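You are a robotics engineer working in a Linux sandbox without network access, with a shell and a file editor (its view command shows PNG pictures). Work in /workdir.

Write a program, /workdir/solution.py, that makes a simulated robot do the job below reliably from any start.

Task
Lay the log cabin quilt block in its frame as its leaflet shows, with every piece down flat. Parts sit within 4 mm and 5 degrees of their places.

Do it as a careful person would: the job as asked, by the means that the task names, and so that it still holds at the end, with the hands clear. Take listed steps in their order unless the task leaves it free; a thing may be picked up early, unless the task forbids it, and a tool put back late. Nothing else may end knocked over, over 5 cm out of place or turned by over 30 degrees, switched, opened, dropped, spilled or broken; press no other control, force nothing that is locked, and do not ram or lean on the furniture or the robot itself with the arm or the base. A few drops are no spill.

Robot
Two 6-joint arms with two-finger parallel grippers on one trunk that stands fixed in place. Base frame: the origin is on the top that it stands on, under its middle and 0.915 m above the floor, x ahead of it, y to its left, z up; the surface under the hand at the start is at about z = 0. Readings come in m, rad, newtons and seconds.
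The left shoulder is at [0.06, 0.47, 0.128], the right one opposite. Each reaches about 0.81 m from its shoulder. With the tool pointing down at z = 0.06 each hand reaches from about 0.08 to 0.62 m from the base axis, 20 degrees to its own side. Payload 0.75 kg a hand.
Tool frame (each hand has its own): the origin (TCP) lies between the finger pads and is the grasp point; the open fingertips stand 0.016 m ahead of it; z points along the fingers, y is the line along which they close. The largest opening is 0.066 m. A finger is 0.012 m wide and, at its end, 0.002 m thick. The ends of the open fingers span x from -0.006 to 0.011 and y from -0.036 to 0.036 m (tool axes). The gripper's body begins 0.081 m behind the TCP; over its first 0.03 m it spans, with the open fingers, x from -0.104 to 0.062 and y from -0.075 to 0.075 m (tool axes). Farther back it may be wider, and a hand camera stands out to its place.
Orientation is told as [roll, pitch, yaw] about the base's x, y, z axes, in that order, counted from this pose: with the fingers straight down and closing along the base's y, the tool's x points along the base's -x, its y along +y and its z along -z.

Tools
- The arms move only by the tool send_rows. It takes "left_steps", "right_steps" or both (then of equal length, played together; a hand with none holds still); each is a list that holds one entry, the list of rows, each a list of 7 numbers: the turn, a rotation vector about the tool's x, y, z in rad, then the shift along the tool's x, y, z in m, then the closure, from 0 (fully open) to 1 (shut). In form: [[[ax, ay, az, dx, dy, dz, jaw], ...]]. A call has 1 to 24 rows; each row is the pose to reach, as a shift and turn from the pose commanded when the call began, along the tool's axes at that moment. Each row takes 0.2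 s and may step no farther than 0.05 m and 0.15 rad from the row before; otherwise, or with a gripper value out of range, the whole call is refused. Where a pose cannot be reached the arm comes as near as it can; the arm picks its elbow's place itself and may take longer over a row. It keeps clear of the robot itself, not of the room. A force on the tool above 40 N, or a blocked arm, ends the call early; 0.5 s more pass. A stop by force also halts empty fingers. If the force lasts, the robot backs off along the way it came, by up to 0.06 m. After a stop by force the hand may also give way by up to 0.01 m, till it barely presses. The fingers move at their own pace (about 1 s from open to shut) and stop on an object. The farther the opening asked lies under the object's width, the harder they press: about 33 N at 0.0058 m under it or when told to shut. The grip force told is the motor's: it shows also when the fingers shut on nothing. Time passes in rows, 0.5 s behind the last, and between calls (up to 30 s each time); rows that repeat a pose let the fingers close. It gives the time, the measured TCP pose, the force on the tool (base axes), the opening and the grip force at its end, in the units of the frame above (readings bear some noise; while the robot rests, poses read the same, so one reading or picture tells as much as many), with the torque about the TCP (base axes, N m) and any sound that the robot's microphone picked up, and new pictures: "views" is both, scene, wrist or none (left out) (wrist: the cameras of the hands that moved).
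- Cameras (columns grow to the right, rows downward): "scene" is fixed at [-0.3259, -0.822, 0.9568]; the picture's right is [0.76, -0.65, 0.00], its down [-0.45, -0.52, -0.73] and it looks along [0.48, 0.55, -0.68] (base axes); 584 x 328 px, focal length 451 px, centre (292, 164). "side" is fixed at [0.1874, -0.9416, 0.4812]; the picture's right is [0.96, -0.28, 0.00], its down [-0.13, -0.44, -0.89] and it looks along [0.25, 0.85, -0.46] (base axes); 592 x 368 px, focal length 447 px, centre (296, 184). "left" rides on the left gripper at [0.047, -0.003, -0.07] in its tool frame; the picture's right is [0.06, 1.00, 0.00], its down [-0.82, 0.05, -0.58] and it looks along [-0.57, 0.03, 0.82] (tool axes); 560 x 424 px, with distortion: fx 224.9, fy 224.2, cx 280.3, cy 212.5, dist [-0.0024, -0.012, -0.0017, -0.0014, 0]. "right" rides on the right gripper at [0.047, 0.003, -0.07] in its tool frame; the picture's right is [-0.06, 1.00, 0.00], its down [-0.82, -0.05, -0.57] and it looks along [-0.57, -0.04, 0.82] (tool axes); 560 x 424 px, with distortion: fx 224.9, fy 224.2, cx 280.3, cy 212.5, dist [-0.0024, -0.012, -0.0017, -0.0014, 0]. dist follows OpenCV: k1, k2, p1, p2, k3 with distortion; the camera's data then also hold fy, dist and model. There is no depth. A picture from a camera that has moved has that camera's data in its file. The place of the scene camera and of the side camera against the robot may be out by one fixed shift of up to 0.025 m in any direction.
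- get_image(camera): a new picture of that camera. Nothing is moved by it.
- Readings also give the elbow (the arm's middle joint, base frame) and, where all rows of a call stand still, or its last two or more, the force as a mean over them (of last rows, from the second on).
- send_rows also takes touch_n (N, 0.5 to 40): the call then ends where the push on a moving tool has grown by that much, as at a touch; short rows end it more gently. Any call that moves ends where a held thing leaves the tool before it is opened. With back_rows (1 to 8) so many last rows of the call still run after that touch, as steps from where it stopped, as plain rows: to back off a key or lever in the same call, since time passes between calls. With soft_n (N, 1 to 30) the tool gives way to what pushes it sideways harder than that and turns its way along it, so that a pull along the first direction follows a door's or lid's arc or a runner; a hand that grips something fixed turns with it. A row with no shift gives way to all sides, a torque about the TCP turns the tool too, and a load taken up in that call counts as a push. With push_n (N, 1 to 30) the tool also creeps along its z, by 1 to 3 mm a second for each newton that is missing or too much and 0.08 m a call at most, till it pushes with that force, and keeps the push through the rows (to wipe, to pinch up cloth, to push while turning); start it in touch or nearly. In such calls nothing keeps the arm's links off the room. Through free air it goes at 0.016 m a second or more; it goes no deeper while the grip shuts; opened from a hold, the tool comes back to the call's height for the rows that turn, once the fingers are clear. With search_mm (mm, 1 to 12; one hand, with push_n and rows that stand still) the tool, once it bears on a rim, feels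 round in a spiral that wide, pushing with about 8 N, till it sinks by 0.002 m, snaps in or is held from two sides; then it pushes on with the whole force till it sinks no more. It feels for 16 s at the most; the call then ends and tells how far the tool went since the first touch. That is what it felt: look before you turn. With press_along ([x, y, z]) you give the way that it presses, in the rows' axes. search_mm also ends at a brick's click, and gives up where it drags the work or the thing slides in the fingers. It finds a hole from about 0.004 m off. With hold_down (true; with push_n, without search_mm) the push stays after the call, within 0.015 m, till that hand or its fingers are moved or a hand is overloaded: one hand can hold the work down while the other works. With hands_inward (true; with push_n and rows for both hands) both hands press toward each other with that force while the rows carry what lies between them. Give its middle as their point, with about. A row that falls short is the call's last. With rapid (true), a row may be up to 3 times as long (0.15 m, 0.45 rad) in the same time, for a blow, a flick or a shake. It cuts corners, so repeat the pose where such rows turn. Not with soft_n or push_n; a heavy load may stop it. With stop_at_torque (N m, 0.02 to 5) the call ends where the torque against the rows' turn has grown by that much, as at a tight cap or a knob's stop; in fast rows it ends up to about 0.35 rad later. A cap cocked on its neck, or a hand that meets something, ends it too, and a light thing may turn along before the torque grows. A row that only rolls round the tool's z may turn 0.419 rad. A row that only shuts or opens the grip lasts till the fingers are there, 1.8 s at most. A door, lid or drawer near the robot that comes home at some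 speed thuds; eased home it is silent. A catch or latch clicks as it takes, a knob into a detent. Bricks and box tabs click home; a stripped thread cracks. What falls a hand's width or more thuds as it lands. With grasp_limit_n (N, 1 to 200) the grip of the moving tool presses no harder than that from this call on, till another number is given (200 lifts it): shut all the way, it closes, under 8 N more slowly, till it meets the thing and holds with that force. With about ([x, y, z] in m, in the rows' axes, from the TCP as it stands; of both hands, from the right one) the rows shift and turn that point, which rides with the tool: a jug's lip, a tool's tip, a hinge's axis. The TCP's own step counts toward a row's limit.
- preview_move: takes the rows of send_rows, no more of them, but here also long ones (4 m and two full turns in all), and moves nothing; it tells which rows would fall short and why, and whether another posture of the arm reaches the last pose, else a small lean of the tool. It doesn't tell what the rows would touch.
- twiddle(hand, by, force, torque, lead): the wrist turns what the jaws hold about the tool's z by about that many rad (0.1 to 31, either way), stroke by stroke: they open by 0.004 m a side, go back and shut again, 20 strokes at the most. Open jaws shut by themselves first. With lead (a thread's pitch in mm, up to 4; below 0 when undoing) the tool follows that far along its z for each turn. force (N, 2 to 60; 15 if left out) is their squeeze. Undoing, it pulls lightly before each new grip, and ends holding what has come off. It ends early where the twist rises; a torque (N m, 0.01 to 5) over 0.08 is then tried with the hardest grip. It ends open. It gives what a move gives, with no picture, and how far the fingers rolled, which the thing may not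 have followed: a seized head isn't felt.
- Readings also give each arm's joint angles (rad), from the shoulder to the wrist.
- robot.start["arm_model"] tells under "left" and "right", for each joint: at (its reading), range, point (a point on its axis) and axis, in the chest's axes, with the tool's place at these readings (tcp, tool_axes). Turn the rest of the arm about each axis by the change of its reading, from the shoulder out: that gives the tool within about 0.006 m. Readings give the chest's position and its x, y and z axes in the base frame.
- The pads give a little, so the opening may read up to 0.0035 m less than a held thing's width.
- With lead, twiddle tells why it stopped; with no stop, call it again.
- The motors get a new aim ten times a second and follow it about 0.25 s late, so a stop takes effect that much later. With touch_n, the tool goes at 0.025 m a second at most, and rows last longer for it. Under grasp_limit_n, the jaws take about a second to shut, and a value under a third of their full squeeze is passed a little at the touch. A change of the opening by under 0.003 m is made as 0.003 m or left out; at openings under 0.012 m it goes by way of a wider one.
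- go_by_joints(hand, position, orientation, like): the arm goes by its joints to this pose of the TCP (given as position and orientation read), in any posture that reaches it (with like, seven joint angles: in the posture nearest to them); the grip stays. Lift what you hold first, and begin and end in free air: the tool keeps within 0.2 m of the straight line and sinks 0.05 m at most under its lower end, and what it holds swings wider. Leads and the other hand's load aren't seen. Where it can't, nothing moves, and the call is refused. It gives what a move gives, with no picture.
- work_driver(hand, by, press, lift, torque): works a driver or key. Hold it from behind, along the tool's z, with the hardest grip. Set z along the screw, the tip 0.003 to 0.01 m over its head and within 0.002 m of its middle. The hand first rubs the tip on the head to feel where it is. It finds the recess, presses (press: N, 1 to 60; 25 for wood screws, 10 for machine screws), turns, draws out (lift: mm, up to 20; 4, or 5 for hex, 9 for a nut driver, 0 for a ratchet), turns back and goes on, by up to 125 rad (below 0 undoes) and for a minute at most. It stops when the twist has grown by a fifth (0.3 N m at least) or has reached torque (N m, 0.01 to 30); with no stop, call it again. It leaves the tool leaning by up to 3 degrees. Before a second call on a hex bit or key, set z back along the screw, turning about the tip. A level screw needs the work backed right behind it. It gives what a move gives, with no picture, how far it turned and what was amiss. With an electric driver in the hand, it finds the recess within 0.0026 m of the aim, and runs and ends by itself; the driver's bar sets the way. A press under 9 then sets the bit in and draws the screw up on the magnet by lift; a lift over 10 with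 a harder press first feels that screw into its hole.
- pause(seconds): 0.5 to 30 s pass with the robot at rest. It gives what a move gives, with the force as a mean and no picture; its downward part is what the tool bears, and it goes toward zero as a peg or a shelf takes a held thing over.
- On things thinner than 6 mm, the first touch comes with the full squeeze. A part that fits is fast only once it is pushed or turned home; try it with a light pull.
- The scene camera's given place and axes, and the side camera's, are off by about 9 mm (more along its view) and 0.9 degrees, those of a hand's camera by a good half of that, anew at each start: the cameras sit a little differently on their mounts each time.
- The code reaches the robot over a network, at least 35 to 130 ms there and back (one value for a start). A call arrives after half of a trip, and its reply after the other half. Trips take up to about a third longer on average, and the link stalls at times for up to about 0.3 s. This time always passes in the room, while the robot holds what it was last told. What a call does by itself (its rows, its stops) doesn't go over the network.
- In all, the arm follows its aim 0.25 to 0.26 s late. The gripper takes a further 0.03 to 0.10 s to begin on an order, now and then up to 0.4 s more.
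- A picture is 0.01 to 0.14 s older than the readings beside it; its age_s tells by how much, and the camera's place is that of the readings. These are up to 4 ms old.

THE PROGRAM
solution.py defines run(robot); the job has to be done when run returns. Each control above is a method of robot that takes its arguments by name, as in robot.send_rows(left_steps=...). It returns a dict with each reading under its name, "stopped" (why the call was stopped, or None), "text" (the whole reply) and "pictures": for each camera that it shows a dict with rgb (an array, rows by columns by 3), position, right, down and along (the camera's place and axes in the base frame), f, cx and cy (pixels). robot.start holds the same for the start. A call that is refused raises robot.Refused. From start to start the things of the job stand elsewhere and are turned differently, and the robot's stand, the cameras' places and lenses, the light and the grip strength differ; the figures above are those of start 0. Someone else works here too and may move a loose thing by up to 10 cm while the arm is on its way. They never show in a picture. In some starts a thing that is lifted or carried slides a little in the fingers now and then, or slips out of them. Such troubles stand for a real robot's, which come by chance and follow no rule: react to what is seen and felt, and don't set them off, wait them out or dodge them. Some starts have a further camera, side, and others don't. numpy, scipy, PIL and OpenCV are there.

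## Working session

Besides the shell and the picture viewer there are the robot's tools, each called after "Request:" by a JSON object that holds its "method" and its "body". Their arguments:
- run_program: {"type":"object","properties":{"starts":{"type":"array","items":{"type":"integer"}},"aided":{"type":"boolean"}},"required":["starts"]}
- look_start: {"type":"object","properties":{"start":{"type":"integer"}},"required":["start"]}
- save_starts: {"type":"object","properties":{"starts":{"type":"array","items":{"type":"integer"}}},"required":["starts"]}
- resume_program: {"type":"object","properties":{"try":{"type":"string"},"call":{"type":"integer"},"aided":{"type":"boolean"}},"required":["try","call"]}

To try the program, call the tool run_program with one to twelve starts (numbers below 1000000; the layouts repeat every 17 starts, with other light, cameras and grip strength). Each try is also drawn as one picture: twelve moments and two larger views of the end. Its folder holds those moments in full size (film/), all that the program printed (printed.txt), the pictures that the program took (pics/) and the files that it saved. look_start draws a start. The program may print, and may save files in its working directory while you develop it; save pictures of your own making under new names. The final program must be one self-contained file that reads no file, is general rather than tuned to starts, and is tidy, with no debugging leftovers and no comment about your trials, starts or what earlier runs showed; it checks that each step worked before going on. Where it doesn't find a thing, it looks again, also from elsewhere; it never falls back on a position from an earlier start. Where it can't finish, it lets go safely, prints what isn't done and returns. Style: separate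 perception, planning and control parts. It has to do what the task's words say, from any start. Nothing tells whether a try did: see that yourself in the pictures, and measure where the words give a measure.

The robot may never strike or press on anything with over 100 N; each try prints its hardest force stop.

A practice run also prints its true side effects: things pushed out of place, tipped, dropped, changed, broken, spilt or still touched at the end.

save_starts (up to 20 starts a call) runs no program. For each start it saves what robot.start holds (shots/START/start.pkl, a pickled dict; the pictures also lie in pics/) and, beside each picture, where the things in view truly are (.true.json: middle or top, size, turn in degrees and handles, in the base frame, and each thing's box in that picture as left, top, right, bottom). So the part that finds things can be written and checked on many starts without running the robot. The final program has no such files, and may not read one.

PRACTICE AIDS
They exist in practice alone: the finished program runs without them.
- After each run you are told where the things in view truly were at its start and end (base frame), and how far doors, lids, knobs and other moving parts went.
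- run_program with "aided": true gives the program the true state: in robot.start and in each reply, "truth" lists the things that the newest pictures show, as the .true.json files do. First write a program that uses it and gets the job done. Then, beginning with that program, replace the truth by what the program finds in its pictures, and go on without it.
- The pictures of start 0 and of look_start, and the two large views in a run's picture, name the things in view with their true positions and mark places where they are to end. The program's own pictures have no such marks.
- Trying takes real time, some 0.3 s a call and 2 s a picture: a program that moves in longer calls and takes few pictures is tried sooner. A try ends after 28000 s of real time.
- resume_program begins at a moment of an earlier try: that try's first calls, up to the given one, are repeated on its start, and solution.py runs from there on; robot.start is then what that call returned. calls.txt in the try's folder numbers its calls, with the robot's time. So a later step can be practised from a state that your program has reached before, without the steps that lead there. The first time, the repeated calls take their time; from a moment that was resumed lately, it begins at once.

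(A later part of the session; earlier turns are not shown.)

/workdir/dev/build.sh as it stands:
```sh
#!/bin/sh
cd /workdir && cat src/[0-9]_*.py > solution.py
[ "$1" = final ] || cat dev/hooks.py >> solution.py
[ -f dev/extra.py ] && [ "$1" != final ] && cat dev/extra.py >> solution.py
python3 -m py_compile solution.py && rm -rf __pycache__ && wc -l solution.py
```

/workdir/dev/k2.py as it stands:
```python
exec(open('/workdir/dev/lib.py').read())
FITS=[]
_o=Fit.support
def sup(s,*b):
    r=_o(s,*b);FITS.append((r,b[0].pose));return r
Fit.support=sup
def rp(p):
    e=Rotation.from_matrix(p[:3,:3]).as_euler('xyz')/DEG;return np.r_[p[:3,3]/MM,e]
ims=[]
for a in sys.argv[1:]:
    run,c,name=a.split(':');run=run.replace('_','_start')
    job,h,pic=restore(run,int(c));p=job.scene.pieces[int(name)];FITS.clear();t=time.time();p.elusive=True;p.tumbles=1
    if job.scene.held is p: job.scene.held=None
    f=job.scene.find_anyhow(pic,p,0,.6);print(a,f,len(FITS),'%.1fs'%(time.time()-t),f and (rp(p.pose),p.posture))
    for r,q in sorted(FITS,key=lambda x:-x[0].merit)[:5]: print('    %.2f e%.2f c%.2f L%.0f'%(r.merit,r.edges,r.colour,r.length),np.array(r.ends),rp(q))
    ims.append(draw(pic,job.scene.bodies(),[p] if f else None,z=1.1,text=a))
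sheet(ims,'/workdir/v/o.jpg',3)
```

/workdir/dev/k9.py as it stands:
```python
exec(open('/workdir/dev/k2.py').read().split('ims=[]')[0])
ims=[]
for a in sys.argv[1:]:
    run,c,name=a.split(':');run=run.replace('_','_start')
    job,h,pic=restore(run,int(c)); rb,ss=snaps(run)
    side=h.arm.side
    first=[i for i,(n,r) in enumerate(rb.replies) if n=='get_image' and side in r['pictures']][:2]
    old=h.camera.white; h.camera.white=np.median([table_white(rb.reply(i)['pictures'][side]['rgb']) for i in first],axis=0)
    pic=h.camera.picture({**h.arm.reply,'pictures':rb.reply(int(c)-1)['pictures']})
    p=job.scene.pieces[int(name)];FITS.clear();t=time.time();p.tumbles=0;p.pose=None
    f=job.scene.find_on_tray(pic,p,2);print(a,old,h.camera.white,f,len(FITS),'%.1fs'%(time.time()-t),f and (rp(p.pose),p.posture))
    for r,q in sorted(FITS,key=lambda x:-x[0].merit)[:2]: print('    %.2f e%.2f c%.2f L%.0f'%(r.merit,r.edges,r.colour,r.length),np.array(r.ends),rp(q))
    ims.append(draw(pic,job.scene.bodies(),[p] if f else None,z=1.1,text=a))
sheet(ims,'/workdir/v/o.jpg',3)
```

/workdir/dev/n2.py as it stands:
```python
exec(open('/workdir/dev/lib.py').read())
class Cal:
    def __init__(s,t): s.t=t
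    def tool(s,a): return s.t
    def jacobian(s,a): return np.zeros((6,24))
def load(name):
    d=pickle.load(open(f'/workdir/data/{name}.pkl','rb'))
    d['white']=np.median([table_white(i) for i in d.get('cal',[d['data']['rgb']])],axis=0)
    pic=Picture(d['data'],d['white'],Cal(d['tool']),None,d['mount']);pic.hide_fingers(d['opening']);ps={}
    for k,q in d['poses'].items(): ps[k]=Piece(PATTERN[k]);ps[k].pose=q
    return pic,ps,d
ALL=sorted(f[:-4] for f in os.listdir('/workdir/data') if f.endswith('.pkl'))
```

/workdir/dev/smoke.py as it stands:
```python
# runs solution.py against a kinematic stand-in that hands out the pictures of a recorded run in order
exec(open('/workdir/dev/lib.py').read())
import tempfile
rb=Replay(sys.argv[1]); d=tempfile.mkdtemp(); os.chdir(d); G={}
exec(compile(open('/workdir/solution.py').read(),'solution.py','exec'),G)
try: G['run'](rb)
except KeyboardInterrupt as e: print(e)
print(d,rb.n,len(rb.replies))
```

```bash
cd /workdir; export OMP_NUM_THREADS=1; sed -n 352,386p runs/033_start80/log.txt | cut -c1-130 | grep -v "find_on_tray" | head -12; python3 dev/k9.py 033_73:498:11 033_73:504:11 033_80:235:5 033_80:237:5 033_80:249:5 033_80:251:5; cat /tmp/n6a.txt /tmp/n6b.txt | cut -c1-200
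```

```text
[233   472] SEARCH short purple log
[234   477]   move r [ 240. -370.  300.] 0 miss [-0.7 -0.1 -0.4  0.2  0.1 -0.2] calls 1 op 66.0
[235   477]   find_piece find_anyhow {'ends': 0} short purple log False False
[236   486]   move r [170. -50. 220.] 0 miss [-0.3 -0.5  0.6  0.  -0.1 -0.2] calls 1 op 66.0
[237   486]   find_piece find_anyhow {'ends': 0} short purple log False False
[238   490]   move r [280. -60. 220.] 0 miss [-1.1 -1.  -0.  -0.2  0.2  0.2] calls 1 op 66.0
[239   490]   find_piece find_anyhow {'ends': 0} short purple log False False
[240   495]   move r [ 160. -220.  220.] 0 miss [ 0.7 -0.5  0.6 -0.  -0.2  0.2] calls 1 op 66.0
[241   495]   find_piece find_anyhow {'ends': 0} short purple log False False
[242   500]   move r [ 290. -220.  220.] 0 miss [-1.2 -0.9 -0.5 -0.2  0.4  0.1] calls 1 op 66.0
[243   500]   find_piece find_anyhow {'ends': 0} short purple log False False
[244   504]   move r [ 320. -400.  220.] 0 miss [-0.6 -0.1  1.1  0.1 -0.2  0.1] calls 1 op 66.0
033_73:498:11 [208. 199. 191.] [206.5 197.5 189. ] False 3 1.0s False
    0.74 e0.32 c0.99 L159 [0.25 1.  ] [277.932 544.945  21.353   0.      0.    -98.634]
    0.68 e0.26 c0.99 L125 [0.25 1.  ] [325.812 542.766  23.707   0.      0.    -89.696]
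033_73:504:11 [208. 199. 191.] [206.5 197.5 189. ] True 3 0.6s (array([141.515, 226.654,  22.369,   0.   ,   0.   ,   3.347]), (0, 1, 2))
    1.49 e1.00 c0.99 L148 [1.    0.967] [141.515 226.654  22.369   0.      0.      3.347]
    0.73 e0.30 c1.00 L187 [0.25 1.  ] [247.403 530.687  23.252   0.      0.    -85.638]
033_80:235:5 [215.5 201.5 192. ] [233.  209.5 192. ] True 1 1.3s (array([ 256.845, -306.874,   14.258,    0.   ,    0.   ,   -0.188]), (0, 1, 2))
    1.43 e0.93 c1.00 L316 [0.999 1.   ] [ 256.845 -306.874   14.258    0.       0.      -0.188]
033_80:237:5 [215.5 201.5 192. ] [233.  209.5 192. ] False 1 0.5s False
    1.33 e0.93 c0.99 L253 [1.] [ 257.696 -309.338   13.731    0.       0.      -0.454]
r11r miss long green log (e0.88 c1.00 [0.25 1.  ] [ 0.46  0.02 -0.97])
r14r miss long cream log (e0.95 c0.98 [0.24 1.  ] [-1.04 -0.13  1.66])
r17r miss long purple log (e0.91 c0.99 [0.25 1.  ] [-0.33  0.28  0.82]); miss red hearth square (e0.79 c0.98 [0.25 0.95] [ 0.02 -0.42 -1.02])
r1r miss long cream log (e0.84 c0.91 [0.22 1.  ] [-1.07  0.1   1.85])
r20r miss long cream log (e0.96 c0.99 [0.25 1.  ] [-4.61 -0.27  8.29]); miss red hearth square (e0.65 c0.90 [0.89 0.22] [-2.23  2.84 10.6 ])
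r22r miss long cream log (e0.95 c0.98 [0.25 0.98] [-0.03  0.18 -0.26])
r24r miss long cream log (e0.98 c0.99 [0.25 1.  ] [-0.3   0.03 -0.12])
r25r miss long purple log (e0.94 c0.99 [0.25 1.  ] [ 0.38 -0.41 -1.56])
r28r miss long green log (e0.90 c0.99 [0.25 1.  ] [ 1.72 -0.42 -4.19])
r33r miss long purple log (e0.95 c0.99 [0.25 1.  ] [ 0.91 -0.74 -2.35])
r34r miss long purple log (e0.91 c0.99 [0.25 1.  ] [ 0.43 -0.78 -2.47]); miss long cream log (e0.98 c1.00 [0.25 1.  ] [-0.7   0.12  0.91])Traceback (most recent call last):
  File "/workdir/dev/k9.py", line 5, in <module>
    job,h,pic=restore(run,int(c)); rb,ss=snaps(run)
              ~~~~~~~^^^^^^^^^^^^
  File "<string>", line 43, in restore
KeyError: (249, False)
```

```bash
cd /workdir; cat dev/n6.py; for i in $(seq 1 56); do pgrep -f dev/n6.py >/dev/null || break; sleep 10; done; cat /tmp/n6a.txt /tmp/n6b.txt | wc -l; cat /tmp/n6a.txt /tmp/n6b.txt | grep -v "^r[0-9]*r miss" | cut -c1-250 | tail -40
```

```text
# whole detection on the labelled pictures
exec(open('/workdir/dev/n2.py').read())
np.set_printoptions(precision=2)
def visible(pic,p): return sample(pic.clear,pic.project(apply(p.pose,p.points(9)*(1.15,1,1)))).min()>.99
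SUP=[];_o=Fit.support
def sup(s,*b):
    r=_o(s,*b);SUP.append((r,b[0].pose));return r
Fit.support=sup
Scene.put=lambda s,p,q,own,w:setattr(p,'pose',q)
n=0;t=time.time()
names=sys.argv[2:] or ALL[int(sys.argv[1])::2]
for name in names:
    pic,ps,d=load(name);sc=Scene([]);out=[]
    for k,p in enumerate(sc.pieces):
        if k not in ps and name[0]=='s': continue
        SUP.clear();f=sc.find_on_tray(pic,p,2)
        if f and (k not in ps or norm(difference(p.pose,ps[k].pose)[:2])>.02):
            out.append(f'FALSE {p.name} {p.pose[:3,3]/MM}'+''.join(f' (e{r.edges:.2f} c{r.colour:.2f} {np.round(r.ends,2)})' for r,q in SUP if q is p.pose))
        elif not f and k in ps and visible(pic,ps[k]):
            out.append(f'miss {p.name}'+''.join(f' (e{r.edges:.2f} c{r.colour:.2f} {np.round(r.ends,2)} {difference(q,ps[k].pose)[:3]/MM})' for r,q in sorted(SUP,key=lambda x:norm(difference(x[1],ps[k].pose)[:2]))[:1]))
        n+=k in ps and visible(pic,ps[k])
    if out: print(name,'; '.join(out),flush=True)
print(n,'visible',time.time()-t)
50
r41l miss short cream log (e0.75 c1.00 [1. 1.] [ 0.14  0.18 -0.17])
r62l FALSE long cream log [143.77 257.13  18.96] (e0.83 c0.79 [1.   0.45]); miss short cream log (e1.00 c1.00 [1.] [ 0.05 -0.06 -0.31])
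r73l miss short cream log (e0.86 c0.80 [0.2 1. ] [-9.12 -0.55  3.59])
s118r miss long purple log (e0.88 c0.99 [0.25 0.62] [-0.83 -1.78 -1.8 ])
s11r miss long yellow log (e1.00 c1.00 [1. 1.] [-0.01 -0.15 -0.9 ])
s129l FALSE short cream log [ 391.34 -249.12   19.89] (e0.81 c0.99 [1.  0.8])
s136r miss long green log (e0.93 c1.00 [0.25 1.  ] [ -0.34  -2.05 -10.74]); FALSE short green log [ 372.59 -422.96   21.35] (e0.95 c1.00 [0.59 1.  ]); miss long cream log (e0.98 c1.00 [1. 1.] [ 0.64  1.07 -4.78])
s142r miss long yellow log (e1.00 c1.00 [1. 1.] [ 0.3  -0.24 -1.48])
s143r miss short purple log (e0.96 c1.00 [0.99 1.  ] [ 0.13 -0.86 -3.31]); miss short yellow log (e1.00 c1.00 [1. 1.] [-0.07 -2.31 -3.54]); miss short green log (e0.91 c1.00 [0.25 1.  ] [-0.49 -2.77 -6.44]); miss red hearth square (e0.91 c0.97 [0.85 
s144r miss long cream log (e1.00 c1.00 [1. 1.] [ 0.74  0.15 -2.62])
s145r miss long cream log (e0.93 c0.97 [0.25 1.  ] [-0.99  0.27  3.09])
s150r miss long cream log (e0.98 c1.00 [1. 1.] [-1.7   0.02  5.04])
s151r miss long cream log (e0.86 c1.00 [0.25 1.  ] [ 1.04 -1.6  -7.87])
s153l miss short pink log (e1.00 c0.99 [0.88 1.  ] [-0.01  1.76 -1.95])
s159r miss long cream log (e0.96 c0.96 [0.25 1.  ] [ 0.32 -0.19 -0.57])
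s104r miss long purple log (e0.94 c1.00 [0.25 0.88] [ 0.02 -1.94 -4.94])
s105r FALSE short green log [ 407.07 -449.4    25.85] (e0.85 c1.00 [0.6  0.75])
s108r miss long yellow log (e0.97 c1.00 [1. 1.] [ 0.15 -0.29 -1.33])
s109r miss long yellow log (e1.00 c1.00 [1. 1.] [-0.21 -0.54 -3.77]); miss long green log (e0.80 c1.00 [0.25 1.  ] [ -1.62  -5.45 -17.85]); miss long cream log (e1.00 c1.00 [1. 1.] [ 2.5   1.08 -8.09])
s110r miss long purple log (e0.75 c0.99 [0.88 1.  ] [-1.13  0.52  2.36]); FALSE short purple log [ 382.16 -467.32   19.79] (e0.82 c0.99 [0.75 1.  ]); miss long yellow log (e0.97 c1.00 [1. 1.] [-0.33  0.1   1.63])
s111r miss long yellow log (e1.00 c1.00 [1. 1.] [ 0.03 -0.07 -2.04])
s117r miss long cream log (e0.97 c0.99 [1. 1.] [-3.05  1.38  5.12]); miss red hearth square (e0.69 c0.99 [1.   0.99] [-0.61 -4.03 -5.14])
s126r miss short yellow log (e0.87 c1.00 [0.25 1.  ] [-0.54 -3.33 -6.54]); miss long cream log (e0.77 c0.97 [0.25 0.99] [  7.88  -5.25 -19.52])
s129r miss long cream log (e0.91 c1.00 [0.5 1. ] [ 0.8  -0.67 -3.3 ])
s131r FALSE short purple log [ 360.23 -494.29   21.69] (e0.83 c1.00 [1.   0.52])
s134r miss long yellow log (e0.78 c1.00 [1.   0.98] [1.4  0.63 0.61])
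```

```bash
cd /workdir; pkill -f dev/n6.py; export OMP_NUM_THREADS=1; awk 'length>120{print FILENAME": "FNR}' src/*.py; dev/build.sh; python3 dev/smoke.py 033_start65 2>&1 | tail -3; rm -rf dev/src_034; cp -r src dev/src_034
```

```text
2150 solution.py
Mishap: forced drop.
The quilt block is laid.
/tmp/tmp6d8z41ee 459 459
```

Request:
{"method": "run_program", "body": {"starts": [81,82,83,84,85,86,87,88,89,90,91,92]}}

```text
start 81: the program ran to its end; ended at 1617 s after 702 calls; force stops 0; side effects: none; picture: runs/036_start81/film.png
truly, at the start (base frame, m): quilt block frame middle [0.294, -0.08, 0.012], turned -92.0 degrees; long blue log middle [0.26, 0.294, 0.013], turned 7.0 degrees; short blue log middle [0.269, 0.114, 0.013], turned 7.0 degrees; long pink log middle [0.284, 0.176, 0.013], turned 7.0 degrees; short pink log middle [0.307, 0.239, 0.013], turned 7.0 degrees; long purple log middle [0.345, -0.452, 0.017], turned 1.0 degrees; short purple log middle [0.244, -0.274, 0.017], turned 1.0 degrees; long yellow log middle [0.352, -0.332, 0.017], turned 1.0 degrees; short yellow log middle [0.234, -0.395, 0.017], turned 1.0 degrees; long green log middle [0.366, -0.391, 0.021], turned 1.0 degrees; short green log middle [0.221, -0.335, 0.021], turned 1.0 degrees; long cream log middle [0.375, -0.271, 0.021], turned 1.0 degrees; short cream log middle [0.176, 0.224, 0.021], turned 7.0 degrees; red hearth square middle [0.212, -0.455, 0.025], turned 1.0 degrees; short log tray middle [0.3, -0.366, 0.007], turned -89.0 degrees; long log tray middle [0.271, 0.202, 0.007], turned -83.0 degrees
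truly, at the end (base frame, m): 
truly, parts that move: first island drawer slides from 0 (shut) to 400 (open) mm: 0 at the start, 0 to 0 on the way, 0 at the end; second island drawer slides from 0 (shut) to 400 (open) mm: 0 at the start, 0 to 0 on the way, 0 at the end
Mishap: forced drop.
Mishap: the long blue log is not where it was.
Mishap: the long blue log is not where it was.
Mishap: the long blue log is not where it was.
Mishap: forced drop.
Mishap: forced drop.
Mishap: forced drop.
Mishap: forced drop.
Mishap: forced drop.
The quilt block is laid.

start 82: the program ran to its end; ended at 1490 s after 693 calls; force stops 0; side effects: none; picture: runs/036_start82/film.png
truly, at the start (base frame, m): quilt block frame middle [0.247, -0.1, 0.012], turned 169.0 degrees; long blue log middle [0.255, 0.301, 0.013], turned -11.0 degrees; short blue log middle [0.21, 0.127, 0.013], turned -11.0 degrees; long pink log middle [0.243, 0.181, 0.013], turned -11.0 degrees; short pink log middle [0.283, 0.235, 0.013], turned -11.0 degrees; long purple log middle [0.382, -0.486, 0.017], turned 7.0 degrees; short purple log middle [0.265, -0.319, 0.017], turned 7.0 degrees; long yellow log middle [0.377, -0.365, 0.017], turned 7.0 degrees; short yellow log middle [0.266, -0.439, 0.017], turned 7.0 degrees; long green log middle [0.397, -0.423, 0.021], turned 7.0 degrees; short green log middle [0.247, -0.381, 0.021], turned 7.0 degrees; long cream log middle [0.395, -0.303, 0.021], turned 7.0 degrees; short cream log middle [0.154, 0.26, 0.021], turned -11.0 degrees; red hearth square middle [0.25, -0.502, 0.025], turned 7.0 degrees; short log tray middle [0.329, -0.405, 0.007], turned -83.0 degrees; jar candle middle [0.58, -0.377, 0.073], turned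 -90.0 degrees
truly, at the end (base frame, m): quilt block frame middle [0.248, -0.1, 0.012], turned 169.0 degrees; long blue log middle [0.265, -0.014, 0.024], turned -11.0 degrees; short blue log middle [0.159, -0.096, 0.024], turned 79.0 degrees; long pink log middle [0.242, -0.189, 0.024], turned -11.0 degrees; short pink log middle [0.334, -0.117, 0.024], turned 79.0 degrees; long purple log middle [0.26, -0.038, 0.028], turned -11.0 degrees; short purple log middle [0.183, -0.1, 0.028], turned 79.0 degrees; long yellow log middle [0.247, -0.165, 0.028], turned -11.0 degrees; short yellow log middle [0.31, -0.114, 0.028], turned 79.0 degrees; long green log middle [0.255, -0.062, 0.032], turned -11.0 degrees; short green log middle [0.207, -0.105, 0.032], turned 79.0 degrees; long cream log middle [0.251, -0.141, 0.032], turned -11.0 degrees; short cream log middle [0.286, -0.109, 0.032], turned 79.0 degrees; red hearth square middle [0.25, -0.501, 0.025], turned 7.0 degrees; long log tray middle [0.238, 0.21, 0.007], turned -101.0 degrees; short log tray middle [0.329, -0.405, 0.007], turned -83.0 degrees
truly, parts that move: first island drawer slides from 0 (shut) to 400 (open) mm: 0 at the start, 0 to 0 on the way, 0 at the end; second island drawer slides from 0 (shut) to 400 (open) mm: 0 at the start, 0 to 0 on the way, 0 at the end
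Mishap: forced drop.
Mishap: forced drop.
Mishap: forced drop.
Mishap: the long yellow log is not where it was.
Mishap: forced drop.
Mishap: forced drop.
Mishap: forced drop.
Mishap: the right arm stopped: out of reach.
Mishap: the right arm stopped: out of reach.
Mishap: the right arm stopped: out of reach.
Mishap: the right arm stopped: out of reach.
Mishap: the right arm stopped: out of reach.
Mishap: the right arm stopped: out of reach.
Mishap: the right arm stopped: out of reach.
Not done, as the right arm stopped: out of reach.  Not laid: red hearth square.

start 83: the program ran to its end; ended at 1366 s after 636 calls; force stops 0; side effects: none; picture: runs/036_start83/film.png
truly, at the start (base frame, m): quilt block frame middle [0.244, -0.08, 0.012], turned -86.0 degrees; long blue log middle [0.241, 0.316, 0.013], turned 2.0 degrees; short blue log middle [0.235, 0.135, 0.013], turned 2.0 degrees; long pink log middle [0.255, 0.196, 0.013], turned 2.0 degrees; short pink log middle [0.283, 0.257, 0.013], turned 2.0 degrees; long purple log middle [0.394, -0.442, 0.017], turned 1.0 degrees; short purple log middle [0.296, -0.262, 0.017], turned 1.0 degrees; long yellow log middle [0.402, -0.321, 0.017], turned 1.0 degrees; short yellow log middle [0.284, -0.383, 0.017], turned 1.0 degrees; long green log middle [0.416, -0.381, 0.021], turned 1.0 degrees; short green log middle [0.271, -0.323, 0.021], turned 1.0 degrees; long cream log middle [0.427, -0.261, 0.021], turned 1.0 degrees; short cream log middle [0.151, 0.252, 0.021], turned 2.0 degrees; red hearth square middle [0.261, -0.443, 0.025], turned 1.0 degrees; long log tray middle [0.244, 0.223, 0.007], turned -88.0 degrees; sugar packet middle [0.52, 0.031, 0.01], turned -98.0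 degrees
truly, at the end (base frame, m): quilt block frame middle [0.244, -0.08, 0.012], turned -86.0 degrees; long blue log middle [0.239, 0.009, 0.024], turned 4.0 degrees; short blue log middle [0.157, -0.098, 0.024], turned 94.0 degrees; long pink log middle [0.263, -0.167, 0.024], turned 4.0 degrees; short pink log middle [0.332, -0.073, 0.024], turned 94.0 degrees; long purple log middle [0.24, -0.016, 0.028], turned 4.0 degrees; short purple log middle [0.182, -0.096, 0.028], turned 94.0 degrees; long yellow log middle [0.261, -0.142, 0.028], turned 4.0 degrees; short yellow log middle [0.308, -0.075, 0.028], turned 94.0 degrees; long green log middle [0.243, -0.041, 0.032], turned 4.0 degrees; short green log middle [0.206, -0.093, 0.032], turned 94.0 degrees; long cream log middle [0.259, -0.118, 0.032], turned 4.0 degrees; short cream log middle [0.283, -0.078, 0.032], turned -86.0 degrees; red hearth square middle [0.242, -0.079, 0.036], turned 4.0 degrees; long log tray middle [0.244, 0.223, 0.007], turned -88.0 degrees; short log tray middle [0.35, -0.355, 0.007], turned -89.0 degrees
Mishap: the left arm stopped: stopped in row 9 (left hand): the held thing left the tool; the commanded pose is now the measured one.
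Mishap: forced drop.
Mishap: forced drop.
Mishap: forced drop.
Mishap: forced drop.
Mishap: forced drop.
Mishap: forced drop.
The quilt block is laid.

start 84: the program ran to its end; ended at 1038 s after 541 calls; force stops 0; side effects: none; picture: runs/036_start84/film.png
truly, at the start (base frame, m): quilt block frame middle [0.217, -0.081, 0.012], turned -99.0 degrees; long blue log middle [0.232, 0.321, 0.013], turned 14.0 degrees; short blue log middle [0.264, 0.143, 0.013], turned 14.0 degrees; long pink log middle [0.271, 0.207, 0.013], turned 14.0 degrees; short pink log middle [0.286, 0.272, 0.013], turned 14.0 degrees; long purple log middle [0.385, -0.48, 0.017], turned 8.0 degrees; short purple log middle [0.264, -0.316, 0.017], turned 8.0 degrees; long yellow log middle [0.378, -0.36, 0.017], turned 8.0 degrees; short yellow log middle [0.269, -0.436, 0.017], turned 8.0 degrees; long green log middle [0.399, -0.417, 0.021], turned 8.0 degrees; short green log middle [0.248, -0.379, 0.021], turned 8.0 degrees; long cream log middle [0.394, -0.297, 0.021], turned 8.0 degrees; short cream log middle [0.157, 0.241, 0.021], turned 14.0 degrees; red hearth square middle [0.254, -0.499, 0.025], turned 8.0 degrees; sugar packet middle [0.52, 0.031, 0.01], turned -98.0 degrees; cocoa packet middle [0.511, -0.034, 0.01], turned -98.0 degrees
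truly, at the end (base frame, m): quilt block frame middle [0.217, -0.081, 0.012], turned -99.0 degrees; long blue log middle [0.231, 0.006, 0.024], turned -9.0 degrees; short blue log middle [0.128, -0.078, 0.024], turned 81.0 degrees; long pink log middle [0.215, -0.17, 0.024], turned -9.0 degrees; short pink log middle [0.304, -0.095, 0.024], turned 81.0 degrees; long purple log middle [0.228, -0.019, 0.028], turned -9.0 degrees; short purple log middle [0.152, -0.083, 0.028], turned 81.0 degrees; long yellow log middle [0.219, -0.146, 0.028], turned -9.0 degrees; short yellow log middle [0.28, -0.092, 0.028], turned 81.0 degrees; long green log middle [0.224, -0.043, 0.032], turned -9.0 degrees; short green log middle [0.176, -0.088, 0.032], turned 81.0 degrees; long cream log middle [0.222, -0.122, 0.032], turned -9.0 degrees; short cream log middle [0.255, -0.089, 0.032], turned 80.0 degrees; red hearth square middle [0.216, -0.081, 0.036], turned -11.0 degrees; long log tray middle [0.255, 0.231, 0.007], turned -76.0 degrees; short log tray middle [0.33, -0.4, 0.007], turned -82.0 degrees
truly, parts that move: first island drawer slides from 0 (shut) to 400 (open) mm: 0 at the start, 0 to 0 on the way, 0 at the end; second island drawer slides from 0 (shut) to 400 (open) mm: 0 at the start, 0 to 0 on the way, 0 at the end
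Mishap: forced drop.
Mishap: the right arm stopped: stopped in row 9 (right hand): the held thing left the tool; the commanded pose is now the measured one.
Mishap: forced drop.
Mishap: forced drop.
Mishap: forced drop.
Mishap: forced drop.
Mishap: the right arm stopped: stopped in row 8 (right hand): the held thing left the tool; the commanded pose is now the measured one.
The quilt block is laid.

start 85: the program ran to its end; ended at 1447 s after 699 calls; force stops 0; side effects: none; picture: runs/036_start85/film.png
truly, at the start (base frame, m): quilt block frame middle [0.255, -0.1, 0.012], turned -1.0 degrees; long blue log middle [0.259, 0.295, 0.013], turned 1.0 degrees; short blue log middle [0.251, 0.114, 0.013], turned 1.0 degrees; long pink log middle [0.272, 0.175, 0.013], turned 1.0 degrees; short pink log middle [0.3, 0.236, 0.013], turned 1.0 degrees; long purple log middle [0.372, -0.479, 0.017], turned 7.0 degrees; short purple log middle [0.255, -0.312, 0.017], turned 7.0 degrees; long yellow log middle [0.367, -0.359, 0.017], turned 7.0 degrees; short yellow log middle [0.256, -0.433, 0.017], turned 7.0 degrees; long green log middle [0.387, -0.417, 0.021], turned 7.0 degrees; short green log middle [0.237, -0.375, 0.021], turned 7.0 degrees; long cream log middle [0.385, -0.296, 0.021], turned 7.0 degrees; short cream log middle [0.168, 0.233, 0.021], turned 1.0 degrees; red hearth square middle [0.24, -0.495, 0.025], turned 7.0 degrees; long log tray middle [0.261, 0.202, 0.007], turned -89.0 degrees; cocoa packet middle [0.511, -0.034, 0.01], turned -98.0 degrees
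truly, at the end (base frame, m): quilt block frame middle [0.255, -0.1, 0.012], turned -1.0 degrees; long blue log middle [0.257, -0.011, 0.024], turned -1.0 degrees; short blue log middle [0.167, -0.111, 0.024], turned 89.0 degrees; long pink log middle [0.266, -0.188, 0.024], turned -1.0 degrees; short pink log middle [0.344, -0.101, 0.024], turned 89.0 degrees; long purple log middle [0.258, -0.036, 0.028], turned -1.0 degrees; short purple log middle [0.191, -0.111, 0.028], turned 89.0 degrees; long yellow log middle [0.266, -0.164, 0.028], turned -1.0 degrees; short yellow log middle [0.319, -0.102, 0.028], turned 89.0 degrees; long green log middle [0.256, -0.06, 0.032], turned -1.0 degrees; short green log middle [0.216, -0.111, 0.032], turned 89.0 degrees; long cream log middle [0.265, -0.139, 0.032], turned -1.0 degrees; short cream log middle [0.295, -0.101, 0.032], turned 89.0 degrees; red hearth square middle [0.254, -0.099, 0.036], turned -1.0 degrees; long log tray middle [0.261, 0.202, 0.007], turned -89.0 degrees; short log tray middle [0.319, -0.397, 0.007], turned -83.0 degrees
truly, parts that move: second island drawer slides from 0 (shut) to 400 (open) mm: 0 at the start, 0 to 0 on the way, 0 at the end
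Mishap: forced drop.
Mishap: forced drop.
Mishap: forced drop.
Mishap: forced drop.
Mishap: forced drop.
Mishap: the right arm stopped: stopped in row 7 (right hand): the held thing left the tool; the commanded pose is now the measured one.
Mishap: the right arm stopped: stopped in row 6 (right hand): the held thing left the tool; the commanded pose is now the measured one.
Mishap: the right arm stopped: stopped in row 10 (right hand): the held thing left the tool; the commanded pose is now the measured one.
Mishap: forced drop.
Mishap: forced drop.
The quilt block is laid.

start 86: the program ran to its end; ended at 1608 s after 762 calls; force stops 0; side effects: none; picture: runs/036_start86/film.png
truly, at the start (base frame, m): quilt block frame middle [0.287, -0.096, 0.012], turned -9.0 degrees; long blue log middle [0.243, 0.298, 0.013], turned 1.0 degrees; short blue log middle [0.236, 0.118, 0.013], turned 1.0 degrees; long pink log middle [0.256, 0.178, 0.013], turned 1.0 degrees; short pink log middle [0.285, 0.239, 0.013], turned 1.0 degrees; long purple log middle [0.374, -0.503, 0.017], turned -1.0 degrees; short purple log middle [0.282, -0.321, 0.017], turned -1.0 degrees; long yellow log middle [0.387, -0.384, 0.017], turned -1.0 degrees; short yellow log middle [0.266, -0.441, 0.017], turned -1.0 degrees; long green log middle [0.398, -0.444, 0.021], turned -1.0 degrees; short green log middle [0.256, -0.381, 0.021], turned -1.0 degrees; long cream log middle [0.413, -0.324, 0.021], turned -1.0 degrees; short cream log middle [0.153, 0.236, 0.021], turned 1.0 degrees; red hearth square middle [0.241, -0.501, 0.025], turned -1.0 degrees; sugar packet middle [0.52, 0.031, 0.01], turned -98.0 degrees; cocoa packet middle [0.511, -0.034, 0.01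], turned -98.0 degrees
truly, at the end (base frame, m): quilt block frame middle [0.287, -0.096, 0.012], turned -9.0 degrees; long blue log middle [0.301, -0.009, 0.024], turned -9.0 degrees; short blue log middle [0.198, -0.094, 0.024], turned 81.0 degrees; long pink log middle [0.285, -0.185, 0.024], turned -9.0 degrees; short pink log middle [0.374, -0.109, 0.024], turned 81.0 degrees; long purple log middle [0.298, -0.033, 0.028], turned -9.0 degrees; short purple log middle [0.222, -0.097, 0.028], turned 81.0 degrees; long yellow log middle [0.289, -0.161, 0.028], turned -9.0 degrees; short yellow log middle [0.35, -0.106, 0.028], turned 81.0 degrees; long green log middle [0.294, -0.057, 0.032], turned -9.0 degrees; short green log middle [0.246, -0.103, 0.032], turned 81.0 degrees; long cream log middle [0.291, -0.136, 0.032], turned -9.0 degrees; short cream log middle [0.326, -0.102, 0.032], turned -99.0 degrees; red hearth square middle [0.288, -0.094, 0.036], turned -10.0 degrees; long log tray middle [0.246, 0.205, 0.007], turned -89.0 degrees; short log tray middle [0.333, -0.415, 0.007], turned -91.0 degrees
truly, parts that move: first island drawer slides from 0 (shut) to 400 (open) mm: 0 at the start, 0 to 0 on the way, 0 at the end; second island drawer slides from 0 (shut) to 400 (open) mm: 0 at the start, 0 to 0 on the way, 0 at the end
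Mishap: the left arm stopped: stopped in row 8 (left hand): the held thing left the tool; the commanded pose is now the measured one.
Mishap: forced drop.
Mishap: the right arm stopped: stopped in row 8 (right hand): the held thing left the tool; the commanded pose is now the measured one.
Mishap: the left arm stopped: stopped in row 9 (left hand): the held thing left the tool; the commanded pose is now the measured one.
Mishap: the fingers do not get down beside the short pink log.
Mishap: forced drop.
Mishap: forced drop.
Mishap: the right arm stopped: stopped in row 10 (right hand): the held thing left the tool; the commanded pose is now the measured one.
Mishap: the right arm stopped: stopped in row 12 (right hand): the held thing left the tool; the commanded pose is now the measured one.
Mishap: forced drop.
The quilt block is laid.

start 87: the program ran to its end; ended at 1643 s after 758 calls; force stops 0; side effects: none; picture: runs/036_start87/film.png
truly, at the start (base frame, m): quilt block frame middle [0.213, -0.119, 0.012], turned -88.0 degrees; long blue log middle [0.255, 0.303, 0.013], turned -10.0 degrees; short blue log middle [0.21, 0.129, 0.013], turned -10.0 degrees; long pink log middle [0.243, 0.184, 0.013], turned -10.0 degrees; short pink log middle [0.283, 0.237, 0.013], turned -10.0 degrees; long purple log middle [0.366, -0.49, 0.017], turned 11.0 degrees; short purple log middle [0.236, -0.333, 0.017], turned 11.0 degrees; long yellow log middle [0.352, -0.37, 0.017], turned 11.0 degrees; short yellow log middle [0.247, -0.453, 0.017], turned 11.0 degrees; long green log middle [0.376, -0.426, 0.021], turned 11.0 degrees; short green log middle [0.223, -0.396, 0.021], turned 11.0 degrees; long cream log middle [0.364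, -0.306, 0.021], turned 11.0 degrees; short cream log middle [0.153, 0.261, 0.021], turned -10.0 degrees; red hearth square middle [0.235, -0.516, 0.025], turned 11.0 degrees; jar candle middle [0.58, -0.377, 0.073], turned -90.0 degrees; short log tray middle [0.306, -0.413, 0.007], turned -79.0 degrees
truly, at the end (base frame, m): quilt block frame middle [0.213, -0.117, 0.012], turned -88.0 degrees; long blue log middle [0.21, -0.029, 0.024], turned 2.0 degrees; short blue log middle [0.125, -0.133, 0.024], turned 92.0 degrees; long pink log middle [0.229, -0.205, 0.024], turned 2.0 degrees; short pink log middle [0.301, -0.115, 0.024], turned 92.0 degrees; long purple log middle [0.212, -0.054, 0.028], turned 2.0 degrees; short purple log middle [0.15, -0.132, 0.028], turned 92.0 degrees; long yellow log middle [0.227, -0.181, 0.028], turned 2.0 degrees; short yellow log middle [0.277, -0.116, 0.028], turned 92.0 degrees; long green log middle [0.211, -0.078, 0.032], turned 2.0 degrees; short green log middle [0.174, -0.133, 0.032], turned 92.0 degrees; long cream log middle [0.227, -0.156, 0.032], turned 2.0 degrees; short cream log middle [0.252, -0.117, 0.032], turned 92.0 degrees; red hearth square middle [0.212, -0.119, 0.036], turned 3.0 degrees; long log tray middle [0.238, 0.212, 0.007], turned -100.0 degrees; short log tray middle [0.306, -0.413, 0.007], turned -79.0 degrees
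truly, parts that move: first island drawer slides from 0 (shut) to 400 (open) mm: 0 at the start, 0 to 0 on the way, 0 at the end; second island drawer slides from 0 (shut) to 400 (open) mm: 0 at the start, 0 to 0 on the way, 0 at the end; third island drawer slides from 0 (shut) to 400 (open) mm: 0 at the start, 0 to 0 on the way, 0 at the end
Mishap: forced drop.
Mishap: the left arm stopped: stopped in row 7 (left hand): the held thing left the tool; the commanded pose is now the measured one.
Mishap: the fingers do not get down beside the short blue log.
Mishap: the short blue log does not go down.
Mishap: the short blue log does not go down.
Mishap: forced drop.
Mishap: the left arm stopped: stopped in row 7 (left hand): the held thing left the tool; the commanded pose is now the measured one.
Mishap: the fingers do not get down beside the long pink log.
Mishap: the fingers do not get down beside the long pink log.
Mishap: the long pink log is not where it was.
Mishap: the long pink log does not go down.
Mishap: the long pink log does not go down.
Mishap: forced drop.
Mishap: forced drop.
Mishap: forced drop.
Mishap: forced drop.
Mishap: forced drop.
The quilt block is laid.

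start 88: the program ran to its end; ended at 820 s after 448 calls; force stops 0; side effects: none; picture: runs/036_start88/film.png
truly, at the start (base frame, m): quilt block frame middle [0.291, -0.122, 0.012], turned -89.0 degrees; long blue log middle [0.243, 0.31, 0.013], turned 10.0 degrees; short blue log middle [0.262, 0.131, 0.013], turned 10.0 degrees; long pink log middle [0.274, 0.194, 0.013], turned 10.0 degrees; short pink log middle [0.293, 0.258, 0.013], turned 10.0 degrees; long purple log middle [0.371, -0.507, 0.017], turned -6.0 degrees; short purple log middle [0.295, -0.318, 0.017], turned -6.0 degrees; long yellow log middle [0.394, -0.389, 0.017], turned -6.0 degrees; short yellow log middle [0.269, -0.436, 0.017], turned -6.0 degrees; long green log middle [0.401, -0.45, 0.021], turned -6.0 degrees; short green log middle [0.264, -0.375, 0.021], turned -6.0 degrees; long cream log middle [0.425, -0.332, 0.021], turned -6.0 degrees; short cream log middle [0.163, 0.235, 0.021], turned 10.0 degrees; red hearth square middle [0.239, -0.493, 0.025], turned -6.0 degrees; sugar packet middle [0.52, 0.031, 0.01], turned -98.0 degrees; cocoa packet middle [0.511, -0.034, 0.01], turned -98.0 degrees
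truly, at the end (base frame, m): quilt block frame middle [0.291, -0.122, 0.012], turned -89.0 degrees; long blue log middle [0.289, -0.034, 0.024], turned 1.0 degrees; short blue log middle [0.203, -0.136, 0.024], turned 91.0 degrees; long pink log middle [0.306, -0.21, 0.024], turned 1.0 degrees; short pink log middle [0.379, -0.121, 0.024], turned 91.0 degrees; long purple log middle [0.291, -0.059, 0.028], turned 1.0 degrees; short purple log middle [0.228, -0.136, 0.028], turned 91.0 degrees; long yellow log middle [0.304, -0.186, 0.028], turned 1.0 degrees; short yellow log middle [0.355, -0.12, 0.028], turned 91.0 degrees; long green log middle [0.29, -0.083, 0.032], turned 1.0 degrees; short green log middle [0.252, -0.136, 0.032], turned 91.0 degrees; long cream log middle [0.305, -0.161, 0.032], turned 1.0 degrees; short cream log middle [0.33, -0.122, 0.032], turned 91.0 degrees; red hearth square middle [0.29, -0.124, 0.036], turned 1.0 degrees; long log tray middle [0.259, 0.218, 0.007], turned -80.0 degrees; short log tray middle [0.338, -0.416, 0.007], turned -96.0 degrees
truly, parts that move: first island drawer slides from 0 (shut) to 400 (open) mm: 0 at the start, 0 to 0 on the way, 0 at the end; second island drawer slides from 0 (shut) to 400 (open) mm: 0 at the start, 0 to 0 on the way, 0 at the end
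Mishap: forced drop.
Mishap: forced drop.
Mishap: forced drop.
The quilt block is laid.

start 89: the program ran to its end; ended at 1445 s after 655 calls; force stops 0; side effects: none; picture: runs/036_start89/film.png
truly, at the start (base frame, m): quilt block frame middle [0.244, -0.083, 0.012], turned -96.0 degrees; long blue log middle [0.267, 0.321, 0.013], turned 0.0 degrees; short blue log middle [0.256, 0.141, 0.013], turned 0.0 degrees; long pink log middle [0.278, 0.201, 0.013], turned 0.0 degrees; short pink log middle [0.308, 0.261, 0.013], turned 0.0 degrees; long purple log middle [0.383, -0.482, 0.017], turned 10.0 degrees; short purple log middle [0.258, -0.321, 0.017], turned 10.0 degrees; long yellow log middle [0.373, -0.362, 0.017], turned 10.0 degrees; short yellow log middle [0.266, -0.442, 0.017], turned 10.0 degrees; long green log middle [0.396, -0.419, 0.021], turned 10.0 degrees; short green log middle [0.244, -0.384, 0.021], turned 10.0 degrees; long cream log middle [0.387, -0.299, 0.021], turned 10.0 degrees; short cream log middle [0.176, 0.26, 0.021], turned 0.0 degrees; red hearth square middle [0.252, -0.505, 0.025], turned 10.0 degrees; long log tray middle [0.268, 0.228, 0.007], turned -90.0 degrees; cocoa packet middle [0.511, -0.034, 0.01], turned -98.0 degrees
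truly, at the end (base frame, m): quilt block frame middle [0.244, -0.082, 0.012], turned -97.0 degrees; long blue log middle [0.254, 0.005, 0.024], turned -7.0 degrees; short blue log middle [0.155, -0.084, 0.024], turned 83.0 degrees; long pink log middle [0.247, -0.171, 0.024], turned -7.0 degrees; short pink log middle [0.332, -0.091, 0.024], turned 83.0 degrees; long purple log middle [0.252, -0.019, 0.028], turned -7.0 degrees; short purple log middle [0.18, -0.086, 0.028], turned 83.0 degrees; long yellow log middle [0.249, -0.147, 0.028], turned -7.0 degrees; short yellow log middle [0.308, -0.089, 0.028], turned 83.0 degrees; long green log middle [0.249, -0.043, 0.032], turned -7.0 degrees; short green log middle [0.204, -0.091, 0.032], turned 83.0 degrees; long cream log middle [0.251, -0.123, 0.032], turned -7.0 degrees; short cream log middle [0.283, -0.087, 0.032], turned 83.0 degrees; red hearth square middle [0.246, -0.084, 0.036], turned -6.0 degrees; long log tray middle [0.268, 0.228, 0.007], turned -90.0 degrees; short log tray middle [0.326, -0.404, 0.007], turned -80.0 degrees
Mishap: the long blue log is not seen in the fingers.
Mishap: forced drop.
Mishap: forced drop.
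Mishap: forced drop.
Mishap: forced drop.
Mishap: forced drop.
Mishap: forced drop.
Mishap: forced drop.
Mishap: forced drop.
The quilt block is laid.

start 90: the program ran to its end; ended at 1554 s after 676 calls; force stops 0; side effects: none; picture: runs/036_start90/film.png
truly, at the start (base frame, m): quilt block frame middle [0.27, -0.075, 0.012], turned -89.0 degrees; long blue log middle [0.237, 0.292, 0.013], turned 3.0 degrees; short blue log middle [0.234, 0.111, 0.013], turned 3.0 degrees; long pink log middle [0.253, 0.173, 0.013], turned 3.0 degrees; short pink log middle [0.28, 0.234, 0.013], turned 3.0 degrees; long purple log middle [0.387, -0.445, 0.017], turned 1.0 degrees; short purple log middle [0.286, -0.267, 0.017], turned 1.0 degrees; long yellow log middle [0.394, -0.324, 0.017], turned 1.0 degrees; short yellow log middle [0.276, -0.387, 0.017], turned 1.0 degrees; long green log middle [0.408, -0.384, 0.021], turned 1.0 degrees; short green log middle [0.263, -0.328, 0.021], turned 1.0 degrees; long cream log middle [0.417, -0.264, 0.021], turned 1.0 degrees; short cream log middle [0.148, 0.227, 0.021], turned 3.0 degrees; red hearth square middle [0.254, -0.448, 0.025], turned 1.0 degrees; short log tray middle [0.341, -0.359, 0.007], turned -89.0 degrees; long log tray middle [0.242, 0.199, 0.007], turned -87.0 degrees
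truly, at the end (base frame, m): quilt block frame middle [0.27, -0.074, 0.012], turned -89.0 degrees; long blue log middle [0.268, 0.014, 0.024], turned 1.0 degrees; short blue log middle [0.182, -0.087, 0.024], turned 91.0 degrees; long pink log middle [0.285, -0.162, 0.024], turned 1.0 degrees; short pink log middle [0.359, -0.071, 0.024], turned 91.0 degrees; long purple log middle [0.27, -0.01, 0.028], turned 1.0 degrees; short purple log middle [0.207, -0.087, 0.028], turned 91.0 degrees; long yellow log middle [0.283, -0.138, 0.028], turned 1.0 degrees; short yellow log middle [0.334, -0.073, 0.028], turned 91.0 degrees; long green log middle [0.27, -0.035, 0.032], turned 1.0 degrees; short green log middle [0.232, -0.088, 0.032], turned 91.0 degrees; long cream log middle [0.283, -0.113, 0.032], turned 1.0 degrees; short cream log middle [0.309, -0.072, 0.032], turned 91.0 degrees; red hearth square middle [0.269, -0.073, 0.036], turned 1.0 degrees; long log tray middle [0.242, 0.199, 0.007], turned -87.0 degrees; short log tray middle [0.341, -0.359, 0.007], turned -89.0 degrees
truly, parts that move: first island drawer slides from 0 (shut) to 400 (open) mm: 0 at the start, 0 to 0 on the way, 0 at the end; second island drawer slides from 0 (shut) to 400 (open) mm: 0 at the start, 0 to 0 on the way, 0 at the end
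Mishap: forced drop.
Mishap: forced drop.
Mishap: forced drop.
Mishap: forced drop.
Mishap: forced drop.
Mishap: forced drop.
Mishap: forced drop.
Mishap: forced drop.
The quilt block is laid.

start 91: the program ran to its end; ended at 1252 s after 601 calls; force stops 0; side effects: none; picture: runs/036_start91/film.png
truly, at the start (base frame, m): quilt block frame middle [0.262, -0.09, 0.012], turned 10.0 degrees; long blue log middle [0.275, 0.294, 0.013], turned 1.0 degrees; short blue log middle [0.266, 0.114, 0.013], turned 1.0 degrees; long pink log middle [0.287, 0.174, 0.013], turned 1.0 degrees; short pink log middle [0.316, 0.234, 0.013], turned 1.0 degrees; long purple log middle [0.405, -0.491, 0.017], turned 10.0 degrees; short purple log middle [0.278, -0.331, 0.017], turned 10.0 degrees; long yellow log middle [0.393, -0.372, 0.017], turned 10.0 degrees; short yellow log middle [0.287, -0.452, 0.017], turned 10.0 degrees; long green log middle [0.417, -0.428, 0.021], turned 10.0 degrees; short green log middle [0.264, -0.395, 0.021], turned 10.0 degrees; long cream log middle [0.407, -0.308, 0.021], turned 10.0 degrees; short cream log middle [0.184, 0.232, 0.021], turned 1.0 degrees; red hearth square middle [0.274, -0.515, 0.025], turned 10.0 degrees; long log tray middle [0.276, 0.201, 0.007], turned -89.0 degrees; sugar packet middle [0.52, 0.031, 0.01], turned -98.0 degrees
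truly, at the end (base frame, m): 
truly, parts that move: first island drawer slides from 0 (shut) to 400 (open) mm: 0 at the start, 0 to 0 on the way, 0 at the end; second island drawer slides from 0 (shut) to 400 (open) mm: 0 at the start, 0 to 0 on the way, 0 at the end
Mishap: forced drop.
Mishap: the long pink log is not seen in the fingers.
Mishap: the long pink log is not seen in the fingers.
Mishap: forced drop.
Mishap: forced drop.
Mishap: the short purple log is not where it was.
Mishap: forced drop.
Mishap: forced drop.
Mishap: forced drop.
Mishap: the fingers do not get down beside the short cream log.
Mishap: forced drop.
The quilt block is laid.

start 92: the program ran to its end; ended at 1272 s after 618 calls; force stops 0; side effects: none; picture: runs/036_start92/film.png
truly, at the start (base frame, m): quilt block frame middle [0.246, -0.075, 0.012], turned -92.0 degrees; long blue log middle [0.279, 0.321, 0.013], turned -5.0 degrees; short blue log middle [0.252, 0.142, 0.013], turned -5.0 degrees; long pink log middle [0.279, 0.2, 0.013], turned -5.0 degrees; short pink log middle [0.314, 0.258, 0.013], turned -5.0 degrees; long purple log middle [0.357, -0.482, 0.017], turned -12.0 degrees; short purple log middle [0.3, -0.286, 0.017], turned -12.0 degrees; long yellow log middle [0.391, -0.366, 0.017], turned -12.0 degrees; short yellow log middle [0.263, -0.401, 0.017], turned -12.0 degrees; long green log middle [0.392, -0.428, 0.021], turned -12.0 degrees; short green log middle [0.263, -0.34, 0.021], turned -12.0 degrees; long cream log middle [0.428, -0.313, 0.021], turned -12.0 degrees; short cream log middle [0.182, 0.268, 0.021], turned -5.0 degrees; red hearth square middle [0.227, -0.455, 0.025], turned -12.0 degrees; sugar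 packet middle [0.52, 0.031, 0.01], turned -98.0 degrees; long log tray middle [0.271, 0.228, 0.007], turned -95.0 degrees
truly, at the end (base frame, m): 
Mishap: the left arm stopped: stopped in row 7 (left hand): the held thing left the tool; the commanded pose is now the measured one.
Mishap: the right arm stopped: stopped in row 8 (right hand): the held thing left the tool; the commanded pose is now the measured one.
Mishap: the short blue log is not in the fingers.
Mishap: forced drop.
Mishap: the left arm stopped: stopped in row 7 (left hand): the held thing left the tool; the commanded pose is now the measured one.
Mishap: forced drop.
Mishap: forced drop.
The quilt block is laid.
```

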